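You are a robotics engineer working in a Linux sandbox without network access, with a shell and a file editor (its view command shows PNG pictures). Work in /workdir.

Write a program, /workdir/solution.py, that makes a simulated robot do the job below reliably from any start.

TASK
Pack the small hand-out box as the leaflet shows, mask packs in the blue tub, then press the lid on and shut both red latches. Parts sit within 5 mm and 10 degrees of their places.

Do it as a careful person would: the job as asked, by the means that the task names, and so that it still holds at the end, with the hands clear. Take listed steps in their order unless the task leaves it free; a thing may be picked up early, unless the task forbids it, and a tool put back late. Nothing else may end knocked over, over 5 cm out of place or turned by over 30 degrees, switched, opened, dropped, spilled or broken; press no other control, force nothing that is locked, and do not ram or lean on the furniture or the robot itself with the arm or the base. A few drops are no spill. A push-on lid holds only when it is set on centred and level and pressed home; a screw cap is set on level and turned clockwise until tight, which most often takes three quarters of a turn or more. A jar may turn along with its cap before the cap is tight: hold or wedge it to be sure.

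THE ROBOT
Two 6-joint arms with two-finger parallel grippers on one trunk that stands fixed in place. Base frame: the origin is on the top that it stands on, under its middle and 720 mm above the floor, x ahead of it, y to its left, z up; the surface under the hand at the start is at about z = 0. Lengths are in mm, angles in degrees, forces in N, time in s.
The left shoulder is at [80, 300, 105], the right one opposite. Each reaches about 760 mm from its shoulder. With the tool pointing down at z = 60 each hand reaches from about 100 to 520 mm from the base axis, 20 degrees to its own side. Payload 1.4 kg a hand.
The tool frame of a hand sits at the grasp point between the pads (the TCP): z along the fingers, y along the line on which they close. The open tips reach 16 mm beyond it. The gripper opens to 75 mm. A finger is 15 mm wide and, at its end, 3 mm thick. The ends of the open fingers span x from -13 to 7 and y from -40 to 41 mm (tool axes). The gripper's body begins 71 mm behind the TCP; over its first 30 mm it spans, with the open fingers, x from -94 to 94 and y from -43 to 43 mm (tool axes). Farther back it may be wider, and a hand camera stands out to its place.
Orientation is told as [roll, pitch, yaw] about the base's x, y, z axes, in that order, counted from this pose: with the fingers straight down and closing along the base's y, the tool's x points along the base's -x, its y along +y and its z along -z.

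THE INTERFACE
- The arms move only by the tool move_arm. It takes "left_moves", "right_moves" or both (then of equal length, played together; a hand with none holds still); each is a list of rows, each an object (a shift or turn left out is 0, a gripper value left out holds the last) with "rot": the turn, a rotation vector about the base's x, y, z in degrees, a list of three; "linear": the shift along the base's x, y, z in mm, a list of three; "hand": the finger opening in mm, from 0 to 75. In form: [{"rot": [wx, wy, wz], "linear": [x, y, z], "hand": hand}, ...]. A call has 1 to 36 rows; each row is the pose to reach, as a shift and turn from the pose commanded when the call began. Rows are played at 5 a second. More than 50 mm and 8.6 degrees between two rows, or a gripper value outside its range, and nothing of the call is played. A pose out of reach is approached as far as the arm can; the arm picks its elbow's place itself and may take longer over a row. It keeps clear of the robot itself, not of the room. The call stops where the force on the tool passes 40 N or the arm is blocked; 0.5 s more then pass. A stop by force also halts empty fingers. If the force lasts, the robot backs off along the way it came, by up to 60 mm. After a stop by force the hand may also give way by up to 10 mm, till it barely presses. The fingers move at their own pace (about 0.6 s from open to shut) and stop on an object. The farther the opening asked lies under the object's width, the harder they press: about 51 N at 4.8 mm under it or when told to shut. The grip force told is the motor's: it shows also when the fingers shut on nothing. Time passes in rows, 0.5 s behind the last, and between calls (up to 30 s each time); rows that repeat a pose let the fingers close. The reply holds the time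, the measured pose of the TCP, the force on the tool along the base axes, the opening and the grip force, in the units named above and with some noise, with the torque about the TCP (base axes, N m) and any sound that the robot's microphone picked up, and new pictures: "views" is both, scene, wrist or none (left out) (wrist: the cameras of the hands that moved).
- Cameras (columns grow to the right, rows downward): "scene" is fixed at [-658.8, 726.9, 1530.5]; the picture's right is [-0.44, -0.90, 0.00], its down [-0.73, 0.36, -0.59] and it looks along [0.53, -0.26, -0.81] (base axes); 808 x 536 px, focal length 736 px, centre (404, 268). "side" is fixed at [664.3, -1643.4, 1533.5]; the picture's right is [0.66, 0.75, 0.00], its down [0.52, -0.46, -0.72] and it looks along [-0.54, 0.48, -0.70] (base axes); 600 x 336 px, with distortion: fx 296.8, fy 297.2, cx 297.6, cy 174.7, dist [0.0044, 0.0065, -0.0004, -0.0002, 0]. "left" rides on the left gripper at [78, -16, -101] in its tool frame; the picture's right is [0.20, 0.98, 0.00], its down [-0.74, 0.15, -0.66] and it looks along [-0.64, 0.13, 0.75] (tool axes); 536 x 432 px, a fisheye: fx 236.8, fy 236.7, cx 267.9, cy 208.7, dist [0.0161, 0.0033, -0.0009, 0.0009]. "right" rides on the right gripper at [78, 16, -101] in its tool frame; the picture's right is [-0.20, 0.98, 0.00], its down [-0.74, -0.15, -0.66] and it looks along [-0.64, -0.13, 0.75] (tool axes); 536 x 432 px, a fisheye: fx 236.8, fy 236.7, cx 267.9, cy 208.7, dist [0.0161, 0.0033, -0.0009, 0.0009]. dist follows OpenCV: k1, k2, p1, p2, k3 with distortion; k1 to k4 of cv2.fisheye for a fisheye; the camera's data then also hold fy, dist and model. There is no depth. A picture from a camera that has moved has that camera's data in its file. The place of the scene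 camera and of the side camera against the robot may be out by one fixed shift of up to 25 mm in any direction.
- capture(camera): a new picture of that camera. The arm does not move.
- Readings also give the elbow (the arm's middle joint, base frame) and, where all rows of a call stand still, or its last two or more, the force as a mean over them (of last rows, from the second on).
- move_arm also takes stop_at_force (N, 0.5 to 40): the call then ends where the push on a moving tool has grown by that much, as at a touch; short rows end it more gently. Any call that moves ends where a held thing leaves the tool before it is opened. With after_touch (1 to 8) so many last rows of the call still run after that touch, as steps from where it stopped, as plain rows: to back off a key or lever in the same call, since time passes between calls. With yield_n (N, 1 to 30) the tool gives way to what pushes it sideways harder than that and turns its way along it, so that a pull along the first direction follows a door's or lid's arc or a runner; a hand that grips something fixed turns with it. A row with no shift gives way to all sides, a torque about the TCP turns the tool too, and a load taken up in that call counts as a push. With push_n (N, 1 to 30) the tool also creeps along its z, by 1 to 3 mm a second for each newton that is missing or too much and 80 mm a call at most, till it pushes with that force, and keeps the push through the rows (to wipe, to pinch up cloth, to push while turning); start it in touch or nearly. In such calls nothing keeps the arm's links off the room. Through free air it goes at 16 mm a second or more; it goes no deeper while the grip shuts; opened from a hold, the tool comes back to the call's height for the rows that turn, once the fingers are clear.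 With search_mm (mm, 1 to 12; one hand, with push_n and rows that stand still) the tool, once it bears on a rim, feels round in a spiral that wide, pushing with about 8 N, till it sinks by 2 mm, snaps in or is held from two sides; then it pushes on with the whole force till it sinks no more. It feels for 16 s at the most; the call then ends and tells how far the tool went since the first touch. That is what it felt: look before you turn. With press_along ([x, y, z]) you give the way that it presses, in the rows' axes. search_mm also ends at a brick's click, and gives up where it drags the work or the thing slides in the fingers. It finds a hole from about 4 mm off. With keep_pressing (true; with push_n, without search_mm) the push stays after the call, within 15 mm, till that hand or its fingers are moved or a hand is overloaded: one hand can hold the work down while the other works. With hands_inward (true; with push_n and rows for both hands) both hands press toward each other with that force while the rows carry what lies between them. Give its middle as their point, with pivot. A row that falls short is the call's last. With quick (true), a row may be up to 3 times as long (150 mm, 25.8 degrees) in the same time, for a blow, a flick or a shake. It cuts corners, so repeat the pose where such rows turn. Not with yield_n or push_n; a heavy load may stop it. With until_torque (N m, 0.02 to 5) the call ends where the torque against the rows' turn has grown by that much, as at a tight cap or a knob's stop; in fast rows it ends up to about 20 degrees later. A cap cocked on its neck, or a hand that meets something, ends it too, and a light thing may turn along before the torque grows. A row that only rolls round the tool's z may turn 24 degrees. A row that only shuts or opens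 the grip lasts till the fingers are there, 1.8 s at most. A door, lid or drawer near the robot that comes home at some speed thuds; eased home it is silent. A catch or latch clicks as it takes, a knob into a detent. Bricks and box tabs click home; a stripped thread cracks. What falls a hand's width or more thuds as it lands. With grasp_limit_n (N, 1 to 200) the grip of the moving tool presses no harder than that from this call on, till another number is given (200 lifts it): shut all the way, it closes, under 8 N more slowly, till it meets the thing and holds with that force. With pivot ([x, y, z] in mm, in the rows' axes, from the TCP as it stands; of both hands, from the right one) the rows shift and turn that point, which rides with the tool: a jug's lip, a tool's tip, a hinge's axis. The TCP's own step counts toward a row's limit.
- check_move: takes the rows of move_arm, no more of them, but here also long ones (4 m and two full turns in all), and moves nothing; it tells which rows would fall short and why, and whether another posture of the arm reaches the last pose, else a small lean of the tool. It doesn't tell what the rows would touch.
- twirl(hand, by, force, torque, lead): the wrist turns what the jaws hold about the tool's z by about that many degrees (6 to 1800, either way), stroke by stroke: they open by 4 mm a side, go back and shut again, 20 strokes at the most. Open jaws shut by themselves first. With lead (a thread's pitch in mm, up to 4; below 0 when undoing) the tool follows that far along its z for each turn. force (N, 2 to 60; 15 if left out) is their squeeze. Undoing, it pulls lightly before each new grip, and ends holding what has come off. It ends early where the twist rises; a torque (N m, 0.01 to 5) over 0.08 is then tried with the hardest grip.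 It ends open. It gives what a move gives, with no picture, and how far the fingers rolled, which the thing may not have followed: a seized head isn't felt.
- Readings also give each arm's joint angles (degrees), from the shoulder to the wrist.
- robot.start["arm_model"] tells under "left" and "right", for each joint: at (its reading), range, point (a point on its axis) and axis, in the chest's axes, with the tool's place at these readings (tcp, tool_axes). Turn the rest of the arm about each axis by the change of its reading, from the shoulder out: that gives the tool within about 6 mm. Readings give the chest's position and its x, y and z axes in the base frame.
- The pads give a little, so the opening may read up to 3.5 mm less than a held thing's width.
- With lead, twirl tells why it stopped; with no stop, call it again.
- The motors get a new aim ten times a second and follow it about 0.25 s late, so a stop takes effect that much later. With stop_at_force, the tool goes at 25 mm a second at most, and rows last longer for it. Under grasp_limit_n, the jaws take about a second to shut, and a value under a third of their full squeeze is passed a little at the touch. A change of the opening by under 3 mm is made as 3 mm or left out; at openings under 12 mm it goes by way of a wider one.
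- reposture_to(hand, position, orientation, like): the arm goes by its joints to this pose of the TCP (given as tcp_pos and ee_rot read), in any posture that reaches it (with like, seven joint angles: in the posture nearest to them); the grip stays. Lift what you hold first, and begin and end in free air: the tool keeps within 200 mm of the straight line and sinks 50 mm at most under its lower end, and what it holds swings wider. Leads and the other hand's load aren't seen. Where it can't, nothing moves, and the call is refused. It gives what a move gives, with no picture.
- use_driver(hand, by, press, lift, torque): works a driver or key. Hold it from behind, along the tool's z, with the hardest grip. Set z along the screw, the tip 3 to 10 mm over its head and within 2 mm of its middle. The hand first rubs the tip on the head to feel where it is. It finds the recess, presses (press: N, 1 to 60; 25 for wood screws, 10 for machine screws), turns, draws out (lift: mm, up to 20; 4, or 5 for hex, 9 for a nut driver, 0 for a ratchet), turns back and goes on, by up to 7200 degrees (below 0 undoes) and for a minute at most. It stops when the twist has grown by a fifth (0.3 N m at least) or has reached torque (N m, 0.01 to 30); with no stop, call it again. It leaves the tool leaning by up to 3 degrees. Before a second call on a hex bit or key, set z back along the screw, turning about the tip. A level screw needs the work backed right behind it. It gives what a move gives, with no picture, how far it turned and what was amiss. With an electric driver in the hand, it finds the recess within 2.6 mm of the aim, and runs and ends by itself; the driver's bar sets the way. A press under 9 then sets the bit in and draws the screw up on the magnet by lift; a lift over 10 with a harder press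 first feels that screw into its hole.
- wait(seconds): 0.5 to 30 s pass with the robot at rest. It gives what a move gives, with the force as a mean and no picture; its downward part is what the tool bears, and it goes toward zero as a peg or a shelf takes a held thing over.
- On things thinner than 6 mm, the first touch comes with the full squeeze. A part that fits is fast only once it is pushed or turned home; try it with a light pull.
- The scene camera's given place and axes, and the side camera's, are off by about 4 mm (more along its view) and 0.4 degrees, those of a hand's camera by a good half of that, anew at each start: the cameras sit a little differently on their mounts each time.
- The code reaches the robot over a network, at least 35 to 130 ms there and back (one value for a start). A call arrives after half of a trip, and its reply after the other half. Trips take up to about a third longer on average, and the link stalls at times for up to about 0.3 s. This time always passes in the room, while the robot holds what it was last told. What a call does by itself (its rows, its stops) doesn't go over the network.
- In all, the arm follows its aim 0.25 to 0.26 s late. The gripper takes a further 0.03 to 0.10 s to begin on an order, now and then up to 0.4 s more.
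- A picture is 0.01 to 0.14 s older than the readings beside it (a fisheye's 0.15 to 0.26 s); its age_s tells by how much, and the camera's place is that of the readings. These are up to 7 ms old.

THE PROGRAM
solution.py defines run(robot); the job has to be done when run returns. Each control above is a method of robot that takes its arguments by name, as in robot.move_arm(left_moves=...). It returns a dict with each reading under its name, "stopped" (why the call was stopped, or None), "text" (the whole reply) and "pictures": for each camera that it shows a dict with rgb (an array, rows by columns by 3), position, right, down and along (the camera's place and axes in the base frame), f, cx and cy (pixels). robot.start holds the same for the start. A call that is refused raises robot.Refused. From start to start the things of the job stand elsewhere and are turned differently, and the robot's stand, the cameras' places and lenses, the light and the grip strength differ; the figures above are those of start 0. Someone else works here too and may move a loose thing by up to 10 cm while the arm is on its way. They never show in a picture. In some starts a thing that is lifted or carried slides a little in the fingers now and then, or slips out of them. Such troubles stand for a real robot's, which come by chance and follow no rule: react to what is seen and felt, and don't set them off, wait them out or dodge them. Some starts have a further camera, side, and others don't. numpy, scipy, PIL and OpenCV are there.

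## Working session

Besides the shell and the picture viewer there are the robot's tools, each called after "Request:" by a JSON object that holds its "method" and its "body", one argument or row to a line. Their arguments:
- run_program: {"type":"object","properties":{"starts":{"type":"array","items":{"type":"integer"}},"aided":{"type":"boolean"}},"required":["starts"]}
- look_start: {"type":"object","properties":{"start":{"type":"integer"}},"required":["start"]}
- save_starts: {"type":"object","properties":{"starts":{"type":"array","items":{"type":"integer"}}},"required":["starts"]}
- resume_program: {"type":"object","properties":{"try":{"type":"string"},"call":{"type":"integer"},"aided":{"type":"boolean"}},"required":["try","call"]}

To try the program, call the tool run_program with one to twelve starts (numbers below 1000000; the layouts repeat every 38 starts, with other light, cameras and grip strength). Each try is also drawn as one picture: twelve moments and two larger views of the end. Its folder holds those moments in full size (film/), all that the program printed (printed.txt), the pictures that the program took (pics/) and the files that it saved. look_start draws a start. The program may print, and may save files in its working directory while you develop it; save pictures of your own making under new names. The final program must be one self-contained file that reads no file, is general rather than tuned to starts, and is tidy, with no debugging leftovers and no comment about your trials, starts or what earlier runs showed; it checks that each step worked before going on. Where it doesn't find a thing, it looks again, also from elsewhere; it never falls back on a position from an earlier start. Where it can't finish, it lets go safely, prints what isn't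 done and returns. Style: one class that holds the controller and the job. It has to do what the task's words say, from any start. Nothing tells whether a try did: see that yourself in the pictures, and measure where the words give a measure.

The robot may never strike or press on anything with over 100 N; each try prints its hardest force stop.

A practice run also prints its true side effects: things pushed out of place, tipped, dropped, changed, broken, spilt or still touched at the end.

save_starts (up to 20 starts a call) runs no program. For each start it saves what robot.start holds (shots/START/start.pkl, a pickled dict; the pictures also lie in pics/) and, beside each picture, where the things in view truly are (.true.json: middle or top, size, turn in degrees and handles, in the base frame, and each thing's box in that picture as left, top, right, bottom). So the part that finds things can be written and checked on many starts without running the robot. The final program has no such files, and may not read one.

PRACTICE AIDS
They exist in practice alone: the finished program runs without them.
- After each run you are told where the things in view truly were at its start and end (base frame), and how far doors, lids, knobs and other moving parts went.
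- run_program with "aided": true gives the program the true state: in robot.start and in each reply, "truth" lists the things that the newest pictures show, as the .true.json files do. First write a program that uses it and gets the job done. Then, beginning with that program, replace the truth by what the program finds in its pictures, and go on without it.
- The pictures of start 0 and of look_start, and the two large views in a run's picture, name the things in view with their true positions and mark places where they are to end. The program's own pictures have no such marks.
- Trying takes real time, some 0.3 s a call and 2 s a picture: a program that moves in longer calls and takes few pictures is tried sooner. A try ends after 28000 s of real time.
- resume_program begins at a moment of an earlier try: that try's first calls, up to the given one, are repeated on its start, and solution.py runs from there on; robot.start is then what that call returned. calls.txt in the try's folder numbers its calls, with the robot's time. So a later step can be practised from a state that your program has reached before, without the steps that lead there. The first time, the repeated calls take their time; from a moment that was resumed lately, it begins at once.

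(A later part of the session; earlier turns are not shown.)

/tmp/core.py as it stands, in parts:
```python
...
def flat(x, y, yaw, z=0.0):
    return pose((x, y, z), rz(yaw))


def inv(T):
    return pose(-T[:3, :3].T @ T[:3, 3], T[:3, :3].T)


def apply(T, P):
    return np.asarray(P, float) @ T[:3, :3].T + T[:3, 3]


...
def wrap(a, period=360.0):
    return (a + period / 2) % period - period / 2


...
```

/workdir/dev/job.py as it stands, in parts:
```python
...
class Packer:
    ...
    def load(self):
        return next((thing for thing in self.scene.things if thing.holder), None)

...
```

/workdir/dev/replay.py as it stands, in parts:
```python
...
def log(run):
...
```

Request:
{"method": "run_program", "body": {
  "starts": [70,71]
}}

```text
start 70: the program ran to its end; ended at 957 s after 324 calls; force stops 0; side effects: none; picture: runs/034_start70/film.png
truly, at the start (base frame, mm): hand-out box middle [255.0, 134.0, 38.0], turned 87.0 degrees; mask tub middle [549.0, 328.0, 22.0], turned 21.0 degrees; face mask pack middle [164.0, 336.0, 28.0], turned 0.0 degrees; pocket wipes pack middle [466.0, -91.0, 28.0], turned -74.0 degrees; pocket gel bottle middle [416.0, -294.0, 33.0], turned -131.0 degrees; face mask pack middle [133.0, 431.0, 28.0], turned 153.0 degrees; pocket wipes pack middle [262.0, -74.0, 28.0], turned 3.0 degrees; pocket gel bottle middle [553.0, 143.0, 33.0], turned -27.0 degrees; face mask pack middle [204.0, 542.0, 28.0], turned -35.0 degrees; pocket wipes pack middle [132.0, -108.0, 28.0], turned 25.0 degrees; pocket gel bottle middle [449.0, -193.0, 33.0], turned -29.0 degrees; face mask pack middle [306.0, 400.0, 28.0], turned -14.0 degrees; pocket wipes pack middle [349.0, -380.0, 28.0], turned 61.0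 degrees; pocket gel bottle middle [317.0, -128.0, 33.0], turned -89.0 degrees; face mask pack middle [186.0, 685.0, 28.0], turned -88.0 degrees; pocket wipes pack middle [344.0, -214.0, 28.0], turned 87.0 degrees
truly, at the end (base frame, mm): hand-out box middle [253.0, 124.0, 38.0], turned 88.0 degrees; mask tub middle [249.0, 41.0, 26.0], turned -92.0 degrees; face mask pack middle [317.0, 38.0, 36.0], turned -93.0 degrees; pocket wipes pack middle [287.0, 154.0, 32.0], turned -92.0 degrees; pocket gel bottle middle [188.0, 230.0, 37.0], turned -12.0 degrees; face mask pack middle [181.0, 44.0, 36.0], turned 88.0 degrees; pocket wipes pack middle [322.0, 155.0, 32.0], turned -92.0 degrees; pocket gel bottle middle [291.0, 226.0, 37.0], turned -32.0 degrees; face mask pack middle [283.0, 39.0, 36.0], turned 88.0 degrees; pocket wipes pack middle [219.0, 157.0, 32.0], turned 88.0 degrees; pocket gel bottle middle [223.0, 228.0, 37.0], turned 30.0 degrees; face mask pack middle [215.0, 41.0, 36.0], turned -91.0 degrees; pocket wipes pack middle [186.0, 158.0, 32.0], turned 88.0 degrees; pocket gel bottle middle [256.0, 225.0, 37.0], turned -123.0 degrees; face mask pack middle [249.0, 41.0, 36.0], turned 88.0 degrees; pocket wipes pack middle [254.0, 156.0, 32.0], turned 87.0 degrees
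The box is packed and shut.

start 71: the program ran to its end; ended at 927 s after 316 calls; force stops 0; side effects: none; picture: runs/034_start71/film.png
truly, at the start (base frame, mm): hand-out box middle [332.0, 191.0, 38.0], turned -92.0 degrees; mask tub middle [623.0, 301.0, 22.0], turned -87.0 degrees; face mask pack middle [428.0, 486.0, 28.0], turned -127.0 degrees; pocket wipes pack middle [336.0, -28.0, 28.0], turned -6.0 degrees; pocket gel bottle middle [444.0, -72.0, 33.0], turned -65.0 degrees; face mask pack middle [250.0, 529.0, 28.0], turned 163.0 degrees; pocket wipes pack middle [394.0, -133.0, 28.0], turned 163.0 degrees; pocket gel bottle middle [641.0, 70.0, 33.0], turned 179.0 degrees; face mask pack middle [508.0, 396.0, 28.0], turned -175.0 degrees; pocket wipes pack middle [213.0, -284.0, 28.0], turned 22.0 degrees; pocket gel bottle middle [230.0, -41.0, 33.0], turned 42.0 degrees; face mask pack middle [375.0, 681.0, 28.0], turned -72.0 degrees; pocket wipes pack middle [156.0, -112.0, 28.0], turned -158.0 degrees; pocket gel bottle middle [517.0, -125.0, 33.0], turned 127.0 degrees; face mask pack middle [183.0, 646.0, 28.0], turned 2.0 degrees; pocket wipes pack middle [413.0, -310.0, 28.0], turned -15.0 degrees
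truly, at the end (base frame, mm): hand-out box middle [331.0, 190.0, 38.0], turned -92.0 degrees; mask tub middle [330.0, 270.0, 26.0], turned -92.0 degrees; face mask pack middle [363.0, 268.0, 36.0], turned 88.0 degrees; pocket wipes pack middle [363.0, 158.0, 32.0], turned -92.0 degrees; pocket gel bottle middle [260.0, 88.0, 37.0], turned -3.0 degrees; face mask pack middle [296.0, 270.0, 36.0], turned 88.0 degrees; pocket wipes pack middle [329.0, 156.0, 32.0], turned -92.0 degrees; pocket gel bottle middle [396.0, 86.0, 37.0], turned 165.0 degrees; face mask pack middle [397.0, 267.0, 36.0], turned 88.0 degrees; pocket wipes pack middle [397.0, 157.0, 32.0], turned 88.0 degrees; face mask pack middle [261.0, 272.0, 36.0], turned 88.0 degrees; pocket wipes pack middle [295.0, 159.0, 32.0], turned 88.0 degrees; face mask pack middle [330.0, 268.0, 36.0], turned -92.0 degrees; pocket wipes pack middle [262.0, 157.0, 32.0], turned 88.0 degrees; hand-out box lid middle [331.0, 190.0, 88.0], turned -92.0 degrees; left red latch middle [335.0, 348.0, 75.0], turned to -0.0 degrees (shut 0.0, open 100.0)
truly, parts that move: left red latch turns from 0 (shut) to 100 (open) degrees: -0 at the start, -0 to -0 on the way, -0 at the end
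The box is packed and shut.
```

```bash
cd /workdir; python3 - <<'E'
import json,glob
f=sorted(glob.glob('shots/0/pics/*.true.json'))[0]
d=json.load(open(f)); print(f,d.keys()); print(d['things'][0]); print({k for t in d['things'] for k in t})
E
cd dev; cat > t57.py <<'E'
from replay import *
KIND={'hand-out box':'box','mask tub':'tub','face mask pack':'mask','pocket wipes pack':'wipes','pocket gel bottle':'bottle'}
out={k:[] for k in ('tub','mask','wipes','bottle')}
for f in sorted(glob.glob('/workdir/runs/0*/log.pkl')):
    run=f.split('/')[-2]
    try: L=log(run)
    except Exception: continue
    tr=[L[n][2].get('truth') for n in sorted(L) if L[n][2].get('truth')]
    tr=[t for t in tr if sum(KIND.get(u['name']) in('box','tub') for u in t)==2]
    if not tr: continue
    t=max(tr[-40:],key=len)
    b=[u for u in t if u['name']=='hand-out box'][0]; tub=[u for u in t if u['name']=='mask tub'][0]
    B=flat(*b['centre'][:2],b['yaw']); p=apply(inv(B),tub['centre'])
    if abs(p[0]+80)>10 or abs(p[1])>10: continue
    out['tub'].append((p[0],p[1],wrap(tub['yaw']-b['yaw'],180))); U=flat(*tub['centre'][:2],b['yaw'])
    for u in t:
        k=KIND.get(u['name'])
        if k in ('mask','wipes','bottle') and abs(u['centre'][2]-{'mask':36,'wipes':32,'bottle':37}[k])<1.5:
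            p=apply(inv(U if k=='mask' else B),u['centre']); out[k].append((p[0],wrap(p[1],34),wrap(u['yaw']-b['yaw'],180)))
for k,v in out.items():
    v=np.array(v); print(k,len(v),'mean',v.mean(0),'sd',v.std(0),'min',v.min(0),'max',v.max(0))
E
python3 t57.py
```

```text
shots/0/pics/000_left.true.json dict_keys(['time_s', 'things'])
{'name': 'hand-out box', 'centre': [235.0, 209.0, 38.0], 'size': [326.0, 215.0, 75.0], 'yaw': 91.0, 'tilt': 0, 'foot_top_z': [0.0, 75.0], 'box': [-2, -35, 492, 139]}
{'yaw', 'box', 'size', 'tilt', 'foot_top_z', 'centre', 'name'}
tub 11 mean [-80.4  -1.4  -0.4] sd [1.1 1.2 0.9] min [-82.2  -3.1  -2. ] max [-78.7   0.6   1. ]
mask 55 mean [ 0.1 -0.1 -0.3] sd [1.6 0.8 0.9] min [-3.9 -1.6 -2. ] max [3.  1.4 2. ]
wipes 46 mean [32.8 -0.1 -0.2] sd [1.4 1.  0.4] min [30.4 -1.6 -1. ] max [36.1  2.1  1. ]
bottle 25 mean [103.1  -0.3  -3.1] sd [ 1.1  0.9 47.1] min [101.1  -2.3 -78. ] max [105.3   1.3  74. ]
```

View /workdir/start0/pics/000_left.png

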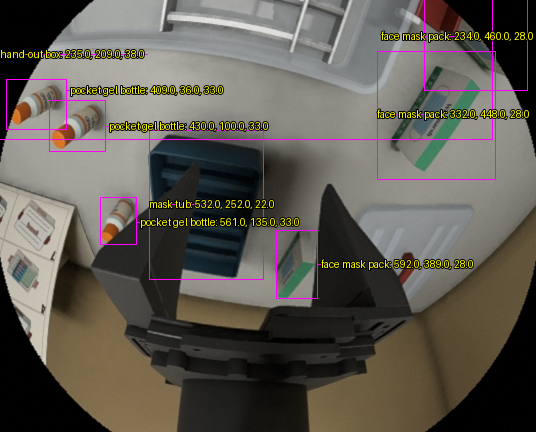

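```bash
cd /workdir/dev; ls ../runs/030_start57/look/f* ../runs/030_start59/look/f*; grep -h FOUND ../runs/030_start5[79]/notes.txt | cut -c1-160; python3 - <<'E'
import cv2,glob,numpy as np
fs=[sorted(glob.glob(f'/workdir/runs/030_start{s}/look/f*.jpg')) for s in (57,59)]
import re
pick=[]
for s in (57,59):
    n=[int(l.split()[0]) for l in open(f'/workdir/runs/030_start{s}/notes.txt') if 'FOUND wipes' in l][0]
    pick.append(cv2.imread(f'/workdir/runs/030_start{s}/look/f{n:03d}.jpg'))
cv2.imwrite('/workdir/v/a.png',cv2.resize(np.vstack(pick),None,fx=0.7,fy=0.7,interpolation=cv2.INTER_AREA))
E
```

```text
../runs/030_start57/look/f072.jpg
../runs/030_start57/look/f209.jpg
../runs/030_start59/look/f142.jpg
../runs/030_start59/look/f196.jpg
72 FOUND mask [380.3 355.1   9. ] [0.0, 1.0, 0.0] -53 [([374.0, 355.0, 9.0], -52.0, 90)]
209 FOUND wipes [332.2  55.4  50.7] [-0.19, 0.78, 0.59] 85 [([329.0, 56.0, 50.0], -95.0, 54)]
142 FOUND mask [370.5 667.8  28. ] [-0.0, 0.0, 1.0] -145 [([369.0, 665.0, 28.0], -146.0, 0)]
196 FOUND wipes [388.1 168.8  32.6] [-0.0, 0.99, 0.14] 90 [([387.0, 170.0, 32.0], 90.0, 83)]
```

View /workdir/v/a.png

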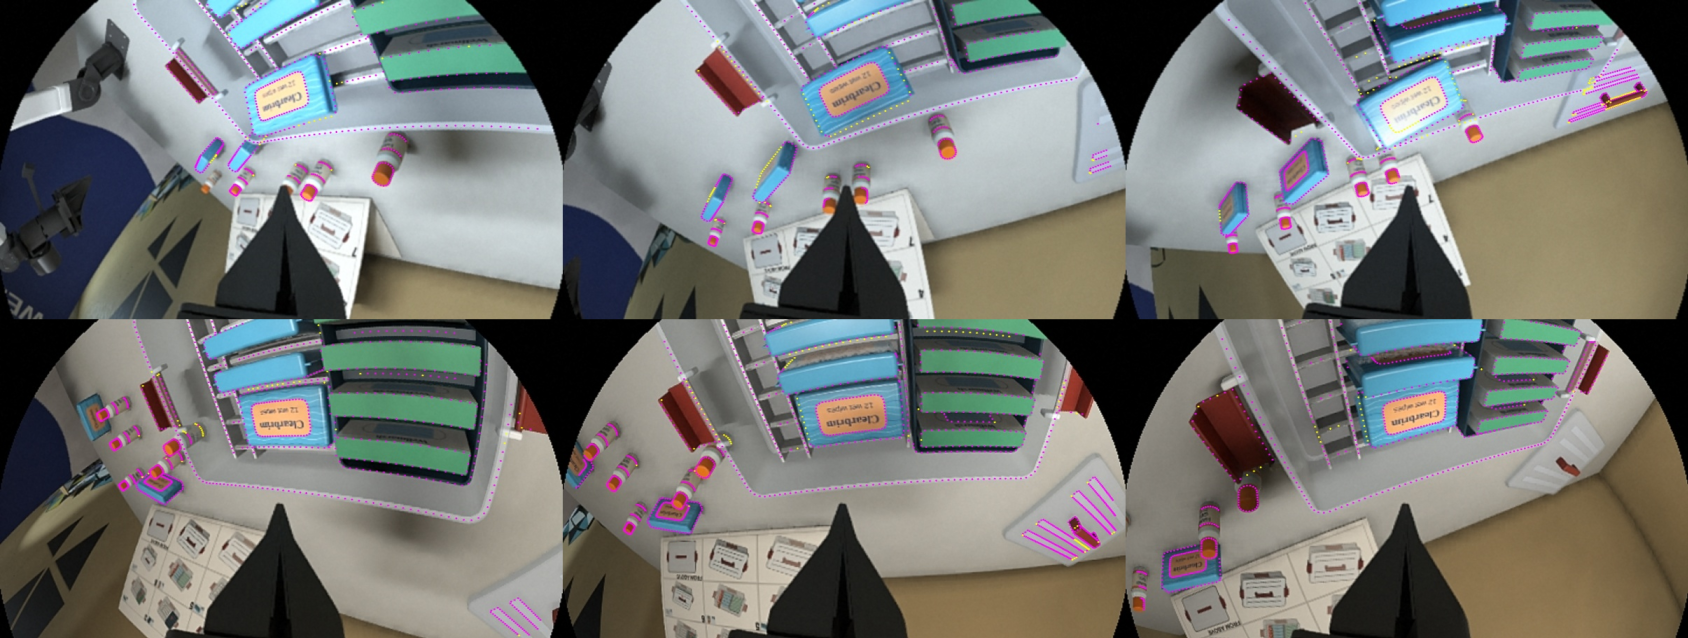

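```bash
cd /workdir/dev; ls; wc -l core.py shapes.py see.py find.py plan.py job.py; cat conf.json
```

```text
G.pkl
a.py
all3.sh
ba0.py
ba1.py
build.py
cam.py
conf.json
core.py
devrun.py
ed.py
err1.py
ex1.py
ex2.py
ex3.py
ex4.py
ex5.py
ex6.py
ex7.py
ex8.py
final.py
find.py
fing.py
geo.py
gfit.py
head.txt
job.py
kin.py
lg.py
lids.pkl
lk.py
nt.sh
o1.txt
o2.txt
pk.py
plan.py
replay.py
run1.py
run2.py
run3.py
s3.pkl
see.py
shapes.py
solution_031.txt
t1.py
t10.py
t11.py
t12.py
t13.py
t14.py
t15.py
t16.py
t17.py
t18.py
t19.py
t2.py
t20.py
t21.py
t22.py
t23.py
t24.py
t25.py
t26.py
t27.py
t28.py
t29.py
t3.py
t30.py
t31.py
t32.py
t33.py
t34.py
t35.py
t36.py
t37.py
t38.py
t39.py
t4.py
t40.py
t41.py
t42.py
t43.py
t44.py
t45.py
t46.py
t47.py
t48.py
t49.py
t5.py
t50.py
t51.py
t52.py
t53.py
t54.py
t55.py
t56.py
t57.py
t6.py
t7.py
t8.py
t9.py
tv.py
vis.py
vw.py
   159 core.py
   112 shapes.py
   455 see.py
   394 find.py
   520 plan.py
   764 job.py
  2404 total
{"minutes":45}
```

```bash
cd /workdir/dev; cat job.py
```

```text
from plan import *

# ---------------------------------------------------------------- the job

ORDER = ('tub', 'mask', 'wipes', 'bottle', 'lid')
# Where each kind belongs: what takes it, and its places there.
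PLACES = {'tub': ('box', [flat(-79, 0, 0, 4)]), 'mask': ('tub', [flat(0, y, 0, 3) for y in SLOTS]),
          'wipes': ('box', [flat(33.3, y, 0, 4) for y in SLOTS]), 'bottle': ('box', [flat(103.2, y, 0, 4) for y in SLOTS]),
          'lid': ('box', [flat(0, 0, 0, SEAT)])}
SQUEEZE = {'tub': 25, 'mask': 20, 'wipes': 32, 'bottle': 25, 'lid': 50}
# Where a thing that has caught on an edge is aimed in the next tries.
DODGES = [(0, 0, 0), (0, 0, 0), (2, 2, 0), (-2, -2, 0)]
# The joints' stiffness in N m per radian.
STIFFNESS = np.array([200, 300, 300, 10, 12, 7])
# Poses to look over the table from, as polar() takes them.
VIEWS = [(-15, 330, 300, -28, 100), (-55, 330, 300, -28, 100), (-50, 260, 165, 0, 0), (-45, 330, 300, -28, -100),
         (-10, 330, 300, -28, -100), (0, 230, 260, -25, 0)]
VIEWS = {'left': [(65, 300, 290, -27, 100), (25, 300, 290, -27, 100)] + VIEWS + [(35, 160, 160, -3, 40)],
         'right': [(5, 300, 290, -27, 100)] + VIEWS + [(10, 160, 160, -3, 40)]}
VIEWS = {hand: [polar(hand, *view) for view in views] for hand, views in VIEWS.items()}
# Where an idle hand waits: drawn in, or reaching out when the other hand works near the arms' feet.
PARK = {'left': [(50, 160, 230, -27, 0), (40, 330, 230, -27, 0)], 'right': [(28, 160, 230, -27, 0), (22, 330, 230, -27, 0)]}
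# So many steps may be spent on each part of the job, and so often may an arm find no way.
PATIENCE, HINDRANCES = 16, 3


class Setback(Exception):
    """A step can't be taken to its end. The next one starts from what is known then."""


def paced(poses, speed):
    """The way along the poses, in steps that start and end gently."""
    steps = np.array([gap(b, a) for a, b in zip(poses, poses[1:])])
    lengths = np.maximum(norm(steps[:, :3] * (1, 1, 1.7)) / 46, norm(steps[:, 3:]) / 8) / speed + 1e-6
    run, n = np.r_[0, np.cumsum(lengths)], 1
    while True:
        rates = np.minimum(np.minimum(np.arange(1, n + 1) / 3, np.arange(n, 0, -1) / 4), 1)
        if rates.sum() >= run[-1]:
            break
        n += 1
    ends = np.cumsum(rates) * run[-1] / rates.sum()
    return poses[:1] + [nudge(poses[k], steps[k] * (s - run[k]) / lengths[k]) for s, k in zip(ends, np.searchsorted(run[1:-1], ends))]


def stepped(poses):
    """The poses after the first, with more between them where a step is too long for one row."""
    rows = []
    for a, b in zip(poses, poses[1:]):
        d = gap(b, a)
        n = int(max(norm(d[:3]) / 48, norm(d[3:]) / 8.2)) + 1
        rows += [nudge(a, d * k / n) for k in range(1, n + 1)]
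    return rows


class Packer:
    """Drives the arms and does the job."""

    def __init__(self, robot):
        self.robot, self.reply = robot, robot.start
        self.scene = Planner(robot.start)
        self.slack = {hand: np.zeros(6) for hand in SIDE}
        self.parked, self.heard, self.last_seen, self.hindrances = {}, set(), None, 0
        self.home, self.astray, self.unlatched = None, False, list(turns('lid'))

    def note(self, *what):  #D
        self.robot.write('%d %.0f' % (self.robot.calls, self.reply['t']), *[np.round(w, 1) if isinstance(w, (np.ndarray, float)) else w for w in what])  #D

    # ------------------------------------------------------------ moving

    def read(self, hand):
        return read_pose(self.reply, hand)

    def tool(self, hand):
        """Where a tool really is."""
        return nudge(self.scene.true_pose(hand, ik(hand, self.read(hand))), self.slack[hand])

    def reading(self, hand, T):
        """What a tool's pose reads when it really is at T."""
        return fk(hand, np.clip(self.scene.joints_for(hand, nudge(T, -self.slack[hand])), LOW, HIGH))

    def width(self, hand):
        return self.reply[hand + '_width']

    def held(self, hand):
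        return next((thing for thing in self.scene.things if thing.holder == hand and thing.grip), None)

    def bulk(self, hand):
        """Points on a hand and on its load."""
        thing, points = self.held(hand), hand_points(self.width(hand))
        return np.vstack([points, thing_points(thing, thing.T) + (0, 0, 0, 20 * thing.knocked)]) if thing else points

    def force(self, hand):
        return np.array(self.reply.get(hand + '_mean force', self.reply[hand + '_ft_force']))

    def touch(self, hand):
        """The growth of force that tells a touch: the straighter the elbow, the more of the joints' friction shows as force."""
        return float(6.4 / max(np.sin(np.radians(ik(hand, self.read(hand))[2] - 14)), 0.4))

    def play(self, hand, poses, width=None, look=False, **stops):
        """Sends an arm along poses, given as it reads them; the first stands for where it is. Tells whether it got through."""
        base, poses = poses[0], stepped(poses + poses[-1:] * (3 if look else 0))
        self.parked.pop(hand, None)
        while poses:
            rows = np.array([gap(T, base) for T in poses[:36]])
            rows = rows[np.cumsum(norm(rows[:, 3:]) > 170) == 0]
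            moves = [dict(linear=row[:3].tolist(), rot=row[3:].tolist()) for row in rows]
            if width is not None:
                moves[0]['hand'] = float(np.clip(width, 0, 75))
            base, poses = poses[len(rows) - 1], poses[len(rows):]
            self.reply = self.robot.move_arm(**{hand + '_moves': moves}, views='wrist' if look and not poses else 'none', **stops)
            self.heard.update(re.findall(r'\w+', ' '.join(re.findall('heard:.*', self.reply['text']))))
            short = self.reply['stopped'] or 'out of reach' in self.reply['text']
            if short:  #D
                self.note('stop', str(self.reply['stopped'] or [r for k, r in self.reply.items() if 'reach' in k])[:85], gap(self.read(hand), base), self.reply[hand + '_ft_force'])  #D
            self.mind_load(hand)
            if short:
                return False
        return True

    def mind_load(self, hand):
        """Checks that the fingers still have their load. If not, it is to be looked for."""
        thing = self.held(hand)
        if thing and 'left the tool' in (self.reply['stopped'] or ''):
            self.reply = self.robot.wait(seconds=1)
        if thing and self.width(hand) < 0.45 * thing.grip.thickness:
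            self.note('SLIPPED', thing.kind, self.tool(hand)[:3, 3], self.heard)  #D
            self.forget(thing, self.tool(hand))
            raise Setback(f'a {thing.kind} slipped out of the fingers')

    def go(self, hand, way, speed=1.0, width=None, look=False, wind=False):
        """Takes a tool through true poses. With wind, the wrist ends turning the way that it will turn when the hand goes down,
        so that its friction doesn't hold it back then."""
        poses, ending = [self.read(hand)] + [self.reading(hand, T) for T in way], []
        if wind:
            q = ik(hand, poses.pop())
            first, *ending = [fk(hand, q + np.eye(6)[3] * share * min(4, HIGH[3] - q[3])) for share in (1, 0.6, 0.2, 0)]
            poses.append(first)
        return self.play(hand, paced(poses, speed) + ending, width, look)

    def travel(self, hand, goal, width=None, look=False, wind=False):
        """Goes over the things on the table to a pose."""
        for stops in range(3):
            way = self.scene.route(hand, self.tool(hand), self.scene.eased(hand, goal), self.bulk(hand), stops)
            if self.go(hand, way[1:], 1.0, width, look, wind) or norm(gap(self.tool(hand), way[-1])) < 25:
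                return
            if 'other arm' not in self.reply['text']:
                self.lift(hand, 30)
            elif other(hand) in self.parked:
                self.park(other(hand), not self.parked[other(hand)])
            else:
                self.swing_out(other(hand))
        self.hindrances += 1
        raise Setback(f'the {hand} arm is hindered')

    def swing_out(self, hand):
        """Turns a whole arm about its foot, away from the other one."""
        q = ik(hand, self.tool(hand))
        way = [fk(hand, q - np.eye(6)[0] * angle) for angle in np.linspace(0, np.clip(q[0] + 20, 5, 40), 6)[1:]]
        self.go(hand, [self.scene.aloft(hand, T, self.bulk(hand)) for T in way])

    def lift(self, hand, rise, look=False):
        """Goes straight up, at least until the hand is clear of all on the table."""
        self.go(hand, self.scene.climb(hand, self.tool(hand), self.bulk(hand), rise)[1:], look=look)

    def sink(self, hand, goal):
        """Goes down to a pose near by, for a picture from there."""
        self.glide(hand, self.scene.eased(hand, goal), 10, look=True, gently=8)

    def glide(self, hand, goal, pace=6.0, look=False, gently=None):
        """Goes straight to a pose near by. With gently, it stops at that much more than a touch."""
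        start = self.read(hand)
        d = gap(self.reading(hand, goal), start)
        n = int(max(norm(d[:3]) / pace, norm(d[3:]) / 4)) + 4
        rates = np.minimum(np.minimum(np.arange(1, n + 1), np.arange(n, 0, -1)), 4)
        shares = np.r_[0, np.cumsum(rates) / rates.sum(), 1]
        stops = {} if gently is None else dict(stop_at_force=self.touch(hand) + gently)
        return self.play(hand, [nudge(start, d * share) for share in shares], look=look, **stops)

    def line_up(self, hand, goal, height, within):
        """Creeps down from a height until the tool is right over goal(0). Joints that keep moving one way trail least."""
        for rise in height - np.arange(0, 7, 2):
            free = self.glide(hand, goal(rise), 2, gently=8)
            off = gap(self.tool(hand), goal(rise))
            self.note('   line', off)  #D
            if not free or norm(off[:2]) < within and norm(off[3:]) < within:
                break

    def wiggle(self, hand, radius):
        """Rubs round in two circles, twisting a little and bearing down lightly."""
        start = self.read(hand)
        swell = [(a, radius * min(a / 120, 1, (720 - a) / 120)) for a in range(0, 721, 40)]
        self.play(hand, [start] + [nudge(start, np.r_[r * rz(a)[:2, 0], -4, 0, 0, r * rz(1.5 * a)[1, 0] / 4]) for a, r in swell])

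    def press(self, hand, slant, rest, sound):
        """Presses down ever harder, and sideways by the share slant, until a sound is heard. rest is the force read in free air.
        The command leads by as much as the joints give, so that the fingertips stay where they are."""
        start = lead = self.read(hand)
        q = ik(hand, start)
        points, axes, tool = chain(hand, q)
        levers = np.cross(axes, apply(tool, (0, 0, TIP)) - points) / 1000
        felt = deeper = 0
        for force in (7, 11, 15, 19, 23, 27, 30, 32):
            if sound in self.heard or norm(self.force(hand)) > 33 or start[2, 3] - self.read(hand)[2, 3] > 18:
                break
            push = slant * np.clip(felt + 2, 0, force) - UP * force
            d = gap(raised(fk(hand, q + np.degrees(levers @ push / STIFFNESS)), -deeper), lead)
            if not self.play(hand, [nudge(lead, d * share) for share in (0, 0.3, 0.7, 1, 1, 1)]):
                return
            lead, felt = nudge(lead, d), (self.force(hand) - rest)[2]
            self.note('   press', force, deeper, self.force(hand) - rest, gap(self.read(hand), start))  #D
            deeper += np.clip((force - felt) / 4, -2, 2)
        self.play(hand, paced([lead, start], 0.3))

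    def fingers(self, hand, width, **limit):
        self.play(hand, [self.read(hand)] * 3, width, **limit)

    def park(self, hand, reaching=False):
        if self.parked.get(hand) != reaching:
            self.travel(hand, polar(hand, *PARK[hand][reaching]))
            self.parked[hand] = reaching

    # ------------------------------------------------------------ looking

    def shot(self, hand):
        if hand not in self.reply['pictures']:
            self.play(hand, [self.read(hand)], look=True)
        return self.scene.shot(hand, self.reply)

    def look(self, hand, unsure=None, wanted=None):
        """Brings the estimate up to date from a hand's picture. Things that are plainly gone from their places are forgotten,
        and so is the wanted one if it doesn't show."""
        shot = self.shot(hand)
        lost = self.scene.follow(shot, unsure)
        self.slack[hand] = shot.slack
        self.note('look', shot.slack, ' '.join('%s%.2f/%d' % (t.kind[:2] + '*' * bool(t.holder), *s) for t, s in shot.shares.items() if s[1] > 14 and (s[0] < 0.6 or t.holder or s[1] > 100)), 'LOST' * sum(not t.packed and (t is wanted or s > 50) for t, s in lost.items()))  #D
        self.robot.looked(self, shot)  #D
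        if lost.get(self.scene.kit()[0], 0) > 60:
            self.astray = True
            raise Setback('the box is not where it was')
        for thing, size in lost.items():
            if thing not in self.scene.kit() and (thing is wanted or size > 50):
                self.forget(thing, thing.T)
        if wanted in lost:
            raise Setback(f'the {wanted.kind} is not where it was')

    def forget(self, thing, T):
        self.last_seen = T[:3, 3]
        self.scene.remove(thing)

    def scan(self, hand, views):
        """Pictures from each of some poses."""
        self.park(other(hand))
        shots = []
        for view in views:
            self.travel(hand, view, 0, look=True)
            shots.append(self.shot(hand))
            if self.scene.things and not self.astray:
                self.look(hand)
        return shots

    def survey(self):
        """Finds all the things, and how the arms and cameras differ from their readings."""
        scene = self.scene
        shots = self.scan('left', VIEWS['left']) + self.scan('right', VIEWS['right'])
        box = scene.add('box', np.eye(4), (1, 1, 0.3, 0.1, 0.1, 1))
        if not scene.find_box(shots):
            scene.remove(box)
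            raise Setback('the box was not found')
        scene.find_wall(shots)
        for kind in COUNTS:
            scene.find(shots, kind)
        tips = [scene.add('fingers', np.eye(4), np.full(6, 0.3)) for _ in SIDE]
        for thing, hand in zip(tips, SIDE):
            thing.holder = hand
        scene.fit(shots, scene.things, (6, 4, 3, 3))
        for thing in tips:
            scene.remove(thing)
        self.note('survey', scene.wall, *[(t.kind, t.T[:2, 3].round().tolist(), round(heading(t.T))) for t in scene.things])  #D

    def sweep(self, spot):
        """Takes picture after picture of the table, beginning round a spot. Yields the latest few."""
        def distance(choice):
            hand, T = choice
            ray = T[:3, :3] @ (-0.35, 0, 1)
            return norm((T[:3, 3] - ray * T[2, 3] / ray[2] - spot)[:2]) + 100 * (hand in self.parked)

        shots = []
        for hand, view in sorted([(hand, view) for hand in SIDE for view in VIEWS[hand]], key=distance):
            shots += self.scan(hand, [view])
            if len(shots) > 1:
< truncated lines 291-467 >
...       thing.knocked = True
            self.hover(hand, thing, goal, ENTRY[thing.kind])
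            swung = norm(gap(inv(thing.T), thing.grip.G)[3:])
            if swung > 15 and thing.kind != 'bottle' or not self.scene.can_visit(hand, thing, [goal(0), goal(ENTRY[thing.kind])]):
                break
        return False

    def seat(self, hand, lid, box, place):
        """Sets the lid on the box and presses it home. The lid hides the box, so the box is first looked at from either side."""
        goal = self.aim(lid, box, place)
        for _ in range(2):
            for y in sorted((-110, 110), key=lambda y: norm((apply(box.T, (0, y, 0)) - self.tool(hand)[:3, 3])[:2])):
                sides = [self.aim(lid, box, pose((x, y, 0)) @ place) for x in (0, -50, 50, -100, 100)]
                tools = np.array([self.scene.aloft(hand, side(34), self.bulk(hand)) for side in sides])
                fine = (self.scene.faults(tools, self.bulk(hand)) < 30) & (margin(self.scene.readings(hand, tools)) > 1)
                if fine.any():
                    self.hover(hand, lid, sides[np.argmax(fine)], 25)
            self.travel(hand, self.scene.aloft(hand, goal(30), self.bulk(hand)), wind=True)
            self.come_over(hand, lid, goal, ENTRY['lid'])
            rest = self.force(hand)
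            self.heard.clear()
            self.glide(hand, goal(-4), 4, gently=0)
            for radius in (0, 6, 11):
                if radius:
                    self.wiggle(hand, radius)
                self.note('   lid at', radius, gap(self.tool(hand) @ lid.T, goal(0) @ lid.T))  #D
                if self.height(hand, lid, goal) < 6:
                    self.press(hand, np.zeros(3), rest, 'snap')
                if 'snap' in self.heard:
                    return True
        return False

    def stand(self, hand, thing, frame, place):
        """Stands a carried thing on a free spot."""
        goal = self.aim(thing, frame, place)
        if thing.knocked:
            self.travel(hand, self.scene.aloft(hand, goal(40), self.bulk(hand)), wind=True)
            self.sink(hand, goal(35))
        else:
            self.hover(hand, thing, goal, 10)
            self.come_over(hand, thing, goal, 10)
        self.lower(hand, thing, goal, -4, 8, (0, 1, 5))
        self.let_go(hand, thing, [raised(laid(thing.kind, self.tool(hand) @ thing.T), place[2, 3] if frame else 0)])

    def let_go(self, hand, thing, guesses):
        """Opens the hand a little, lifts it off to one side and sees in which of the guessed poses the thing has come to rest."""
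        scene = self.scene
        scene.release(thing, self.tool(hand), (2, 2, 1.5, 2, 1.5, 2))
        self.fingers(hand, thing.grip.thickness + 2 * (10 if thing.kind == 'lid' else RELEASE))
        way = scene.climb(hand, self.tool(hand), self.bulk(hand), 35)
        asides = np.array([scene.eased(hand, pose(y * way[-1][:3, 1] * (1, 1, 0) + 10 * UP) @ way[-1]) for y in (-80, 80)])
        self.go(hand, way[1:] + [asides[np.argmin(scene.visit_costs(hand, asides, Room([]), 30, 0))]], look=True)
        self.scene.shaken()
        self.judge(hand, thing, guesses)

    def judge(self, hand, thing, guesses):
        """Finds from the newest picture how a thing rests, and whether that is in its place."""
        container = self.container(thing.kind)
        before = container.T
        self.look(hand, unsure=thing)
        shot = self.shot(hand)
        shot.slack = self.slack[hand]
        if not self.scene.settle(shot, thing, [container.T @ inv(before) @ T for T in guesses]):
            self.note('NOT SEEN', shot.tried)  #D
            self.forget(thing, thing.T)
            return
        shift, turn = self.misfit(thing, thing.T)
        thing.packed = 'snap' in self.heard if thing.kind == 'lid' else norm(shift) < 6 and turn < 8
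        if thing.packed and thing.kind != 'lid':
            self.scene.tie(thing, container, self.nearest_place(thing.kind, thing.T))
        self.note('rests', shift, turn, thing.packed, shot.tried)  #D
        self.robot.looked(self, shot)  #D

    def restings(self, thing, T):
        """The ways a thing near T may rest at its place: right, or a pack with one end up on the slot's wall."""
        place = self.nearest_place(thing.kind, T)
        angle = np.degrees(np.arcsin((ENTRY[thing.kind] - 6) / 100))
        return [place] + [slanted(place, end, angle, -5) for end in (1, -1) if thing.kind in ('mask', 'wipes')]

    def deliver(self, hand, thing, place):
        """Packs a carried thing."""
        if not (self.seat if thing.kind == 'lid' else self.insert)(hand, thing, self.container(thing.kind), place):
            raise Setback(f'a {thing.kind} would not go in')
        self.let_go(hand, thing, self.restings(thing, self.tool(hand) @ thing.T))

    def set_aside(self, thing):
        """Stands a carried thing on the table near by."""
        if thing.knocked and thing.kind != 'bottle':
            thing.T = inv(thing.grip.G)
        self.park(other(thing.holder))
        self.stand(thing.holder, thing, None, self.scene.aside(thing.holder, thing, self.tool(thing.holder)))

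    def pass_over(self, thing):
        """Holds out a thing that was picked up lying, and takes it by its top with the other hand."""
        giver, scene = thing.holder, self.scene
        carry = scene.handover(thing, giver, thing.T, thing.grip.thickness)
        self.note('==== pass', carry.cost, *([] if carry.grip is None else [carry.grip.at, carry.grip.G[0, 2], carry.place[:3, 3], carry.place[2, :3]]))  #D
        if carry.cost == np.inf:
            self.set_aside(thing)
            return
        thing.tries[carry.hand] += 1
        self.park(carry.hand)
        self.travel(giver, carry.place @ inv(thing.T), look=True)
        self.check_load(giver, thing)
        carry.thing = scene.add(thing.kind, self.tool(giver) @ thing.T, (2, 2, 3, 1.5, 1.5, 1.5))
        try:
            self.take(carry)
        finally:
            if carry.thing in scene.things:
                scene.remove(thing if carry.thing.holder else carry.thing)
        if carry.thing.holder:
            self.fingers(giver, thing.grip.opening(0, 9))
            self.glide(giver, self.tool(giver) @ pose((0, 0, -80)), 12)
            self.swing_out(giver)
            self.park(giver)
            self.mind_load(carry.hand)
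            scene.loosen([carry.thing], (1.5, 0.2, 1, 0.3, 3, 0.3), apply(carry.thing.T, carry.grip.at))

    def drag(self, carry, squeeze):
        """Slides a thing over the table."""
        hand, thing = carry.hand, carry.thing
        if not self.reach(carry):
            return
        self.fingers(hand, 0, grasp_limit_n=squeeze)
        hold = inv(thing.T) @ self.tool(hand)
        d = gap(carry.place @ carry.turn, thing.T)
        self.go(hand, [raised(nudge(thing.T, d * f), 1) @ hold for f in np.linspace(0.1, 1, 10)], 0.35)
        self.glide(hand, carry.place @ carry.turn @ hold)
        T = self.tool(hand) @ inv(hold)
        self.note('dragged', gap(T, carry.place @ carry.turn))  #D
        self.fingers(hand, self.scene.opening(thing, carry.grip, carry.lean) + 4)
        thing.T = flat(*T[:2, 3], heading(T), thing.T[2, 3])
        self.scene.doubt(thing, STANDING / 2, anew=True)
        self.glide(hand, self.tool(hand) @ pose((0, 0, -30)), 10, look=True)
        self.look(hand)

    def advance(self, kind):
        """Makes one trip toward packing the things of a kind. One that sits askew in the box is seen to first."""
        places, loose = self.vacant(kind), self.loose(kind)
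        askew = [thing for thing in loose if self.scene.in_box(thing)]
        carry = self.scene.choose(askew or loose, places)
        if carry.cost == np.inf:
            next(self.sweep((askew or loose)[0].T[:3, 3]))
            raise Setback(f'a {kind} is out of reach')
        carry.thing.tries[carry.hand] += 1
        if carry.place is None:
            self.note('==== pick', carry.thing.kind, carry.hand, carry.cost, 'lean', carry.lean, 'at', carry.grip.at, carry.grip.G[:3, 2], carry.thing.middle())  #D
            self.take(carry)
            return
        final = any(carry.place is place for place in places)
        frame = self.container(kind) if final else self.all('box')[0] if carry.place[2, 3] > 9 else None
        place = (inv(frame.T) if frame else np.eye(4)) @ carry.place @ carry.end_turn
        self.note('====', kind, carry.hand, carry.cost, 'lean', carry.lean, 'at', carry.grip.at, carry.thing.T[:2, 3], '->', place[:3, 3], 'drag' * carry.drag)  #D
        if carry.drag:
            self.drag(carry, 10)
        elif self.take(carry):
            if final:
                self.deliver(carry.hand, carry.thing, place)
            else:
                self.stand(carry.hand, carry.thing, frame, place)

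    # ------------------------------------------------------------ the latches

    def sight(self, hand, lid, turn):
        """Looks at a latch. Returns its hinge and its angle; the angle is None if the latch doesn't show."""
        shot = self.shot(hand)
        self.scene.doubt(lid, (3, 3, 0.3, 0.1, 0.1, 0.8))
        self.look(hand)
        expected = lid.T @ turn @ HINGE
        hinge, angle, share = self.scene.sight_latch(shot, expected)
        self.note('latch', angle, (inv(expected) @ hinge)[:3, 3], share)  #D
        if share < 0.6:
            return expected, None
        if norm(gap(hinge, expected)) > 8:
            lid.T = hinge @ inv(turn @ HINGE)
        return hinge, angle

    def swing(self, hand, hinge, R):
        """Lifts a latch up to its catch with the side of the closed fingers."""
        self.go(hand, [hinge @ before_latch(R, 45)], 0.4)
        self.glide(hand, hinge @ before_latch(R, 30))
        if not self.glide(hand, hinge @ before_latch(R, 0), 5, gently=3) and gap(self.tool(hand), hinge @ before_latch(R, 0))[2] > 4:
            return
        self.glide(hand, hinge @ pose((2, 0, 0)) @ behind_latch(R, -12))
        end = hinge @ pose((-3, 0, 0)) @ behind_latch(R, 88)
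        arc = [self.reading(hand, hinge @ behind_latch(R, angle)) for angle in range(-10, 89, 7)]
        if self.play(hand, [self.read(hand)] + arc):
            self.glide(hand, end)
        self.note('   swung', overhang(R), hinge[:3, :3].T @ gap(self.tool(hand), end)[:3], self.force(hand))  #D
        self.glide(hand, pose(18 * hinge[:3, 0]) @ self.tool(hand))

    def fasten(self, lid, turn):
        """Shuts one latch: swings it up, then presses on its lip. Tells whether it is home."""
        hinge = lid.T @ turn @ HINGE
        _, hand, swinging, pressing = self.scene.latching(hinge)
        self.note('==== latch', hand, hinge[:2, 3])  #D
        self.park(other(hand), bool(hinge[0, 3] < 200))
        self.heard.clear()
        self.travel(hand, hinge @ before_latch(swinging, 70), 0, look=True)
        hinge, angle = self.sight(hand, lid, turn)
        if angle is None:
            return False
        if angle < 72:
            self.swing(hand, hinge, swinging)
        self.travel(hand, raised(hinge @ on_latch(pressing, 82), 20), look=True)
        hinge, angle = self.sight(hand, lid, turn)
        if 'click' not in self.heard and (angle or 0) > 68:
            def goal(rise):
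                return raised(hinge @ on_latch(pressing, min(angle, 86)), rise)

            self.line_up(hand, goal, 12, 1.5)
            rest = self.force(hand)
            self.glide(hand, goal(-5), 3, gently=0)
            self.note('   touch', hinge[:3, :3].T @ gap(self.tool(hand), goal(0))[:3])  #D
            self.press(hand, -0.42 * hinge[:3, 0], rest, 'click')
            self.lift(hand, 20, look=True)
            angle = self.sight(hand, lid, turn)[1]
        return 'click' in self.heard and (angle or 0) > 62

    def shift_box(self, carry):
        """Slides the closed box by the bar on its lid."""
        if carry.cost == np.inf:
            raise Setback('the bar on the lid is out of reach')
        lid = carry.thing
        self.note('==== room', carry.hand, carry.cost, gap(carry.place, lid.T))  #D
        lid.tries[carry.hand] += 1
        try:
            self.drag(carry, SQUEEZE['lid'])
        finally:
            lid.T = lid.T @ inv(carry.turn)

    def close(self):
        """Makes one move toward shutting the latches. From now on the lid stands for the whole box."""
        lid = self.all('lid')[0]
        if self.home is None:
            self.home, lid.tries = lid.T, dict.fromkeys(SIDE, 0)
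            for thing in [thing for thing in self.scene.things if thing is not lid]:
                self.scene.remove(thing)
        carry = self.scene.make_room(lid, self.unlatched)
        if carry:
            self.shift_box(carry)
            return
        self.unlatched.reverse()
        if self.fasten(lid, self.unlatched[0]):
            self.unlatched.pop(0)

    def displaced(self):
        """Whether the closed box stands well off its place."""
        off = np.zeros(6) if self.home is None else gap(self.all('lid')[0].T, self.home)
        return bool(norm(off[:2]) > 32 or abs(off[5]) > 20)

    # ------------------------------------------------------------ the whole job

    def load(self):
        return next((thing for thing in self.scene.things if thing.holder), None)

    def missing(self):
        """What is still to be done, in its order."""
        parts = [kind for kind in ORDER for _ in range(COUNTS[kind] - sum(thing.packed for thing in self.all(kind)))]
        return parts * ('lid' in parts) + ['latch'] * len(self.unlatched) + ['box back in its place'] * self.displaced()

    def step(self):
        """Does the next thing that the job needs."""
        kind = self.missing()[0]
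        if not self.scene.things:
            self.survey()
        elif self.astray:
            self.find_kit()
        elif self.load():
            (self.set_aside if self.load().grip.by_top else self.pass_over)(self.load())
        elif kind == 'latch':
            self.close()
        elif kind not in ORDER:
            self.shift_box(self.scene.bring_home(self.all('lid')[0], self.home))
        elif self.lacking() and (self.last_seen is not None or not self.loose(kind)):
            self.search()
        else:
            self.advance(kind)

    def attempt(self, action, *args):
        try:
            action(*args)
        except (Setback, self.robot.Refused) as why:
            self.note('SETBACK', why)  #D
            print('Setback:', why)

    def run(self):
        steps = Counter()
        while self.missing() and steps[len(self.missing())] < PATIENCE and self.hindrances < HINDRANCES:
            self.robot.checkpoint(self)  #D
            steps[len(self.missing())] += 1
            self.attempt(self.step)
        self.robot.checkpoint(self)  #D
        if self.load():
            self.attempt(self.set_aside, self.load())
        for hand in SIDE:
            self.attempt(self.park, hand)
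        print('Not done: ' + ', '.join(self.missing()) if self.missing() else 'The box is packed and shut.')
```

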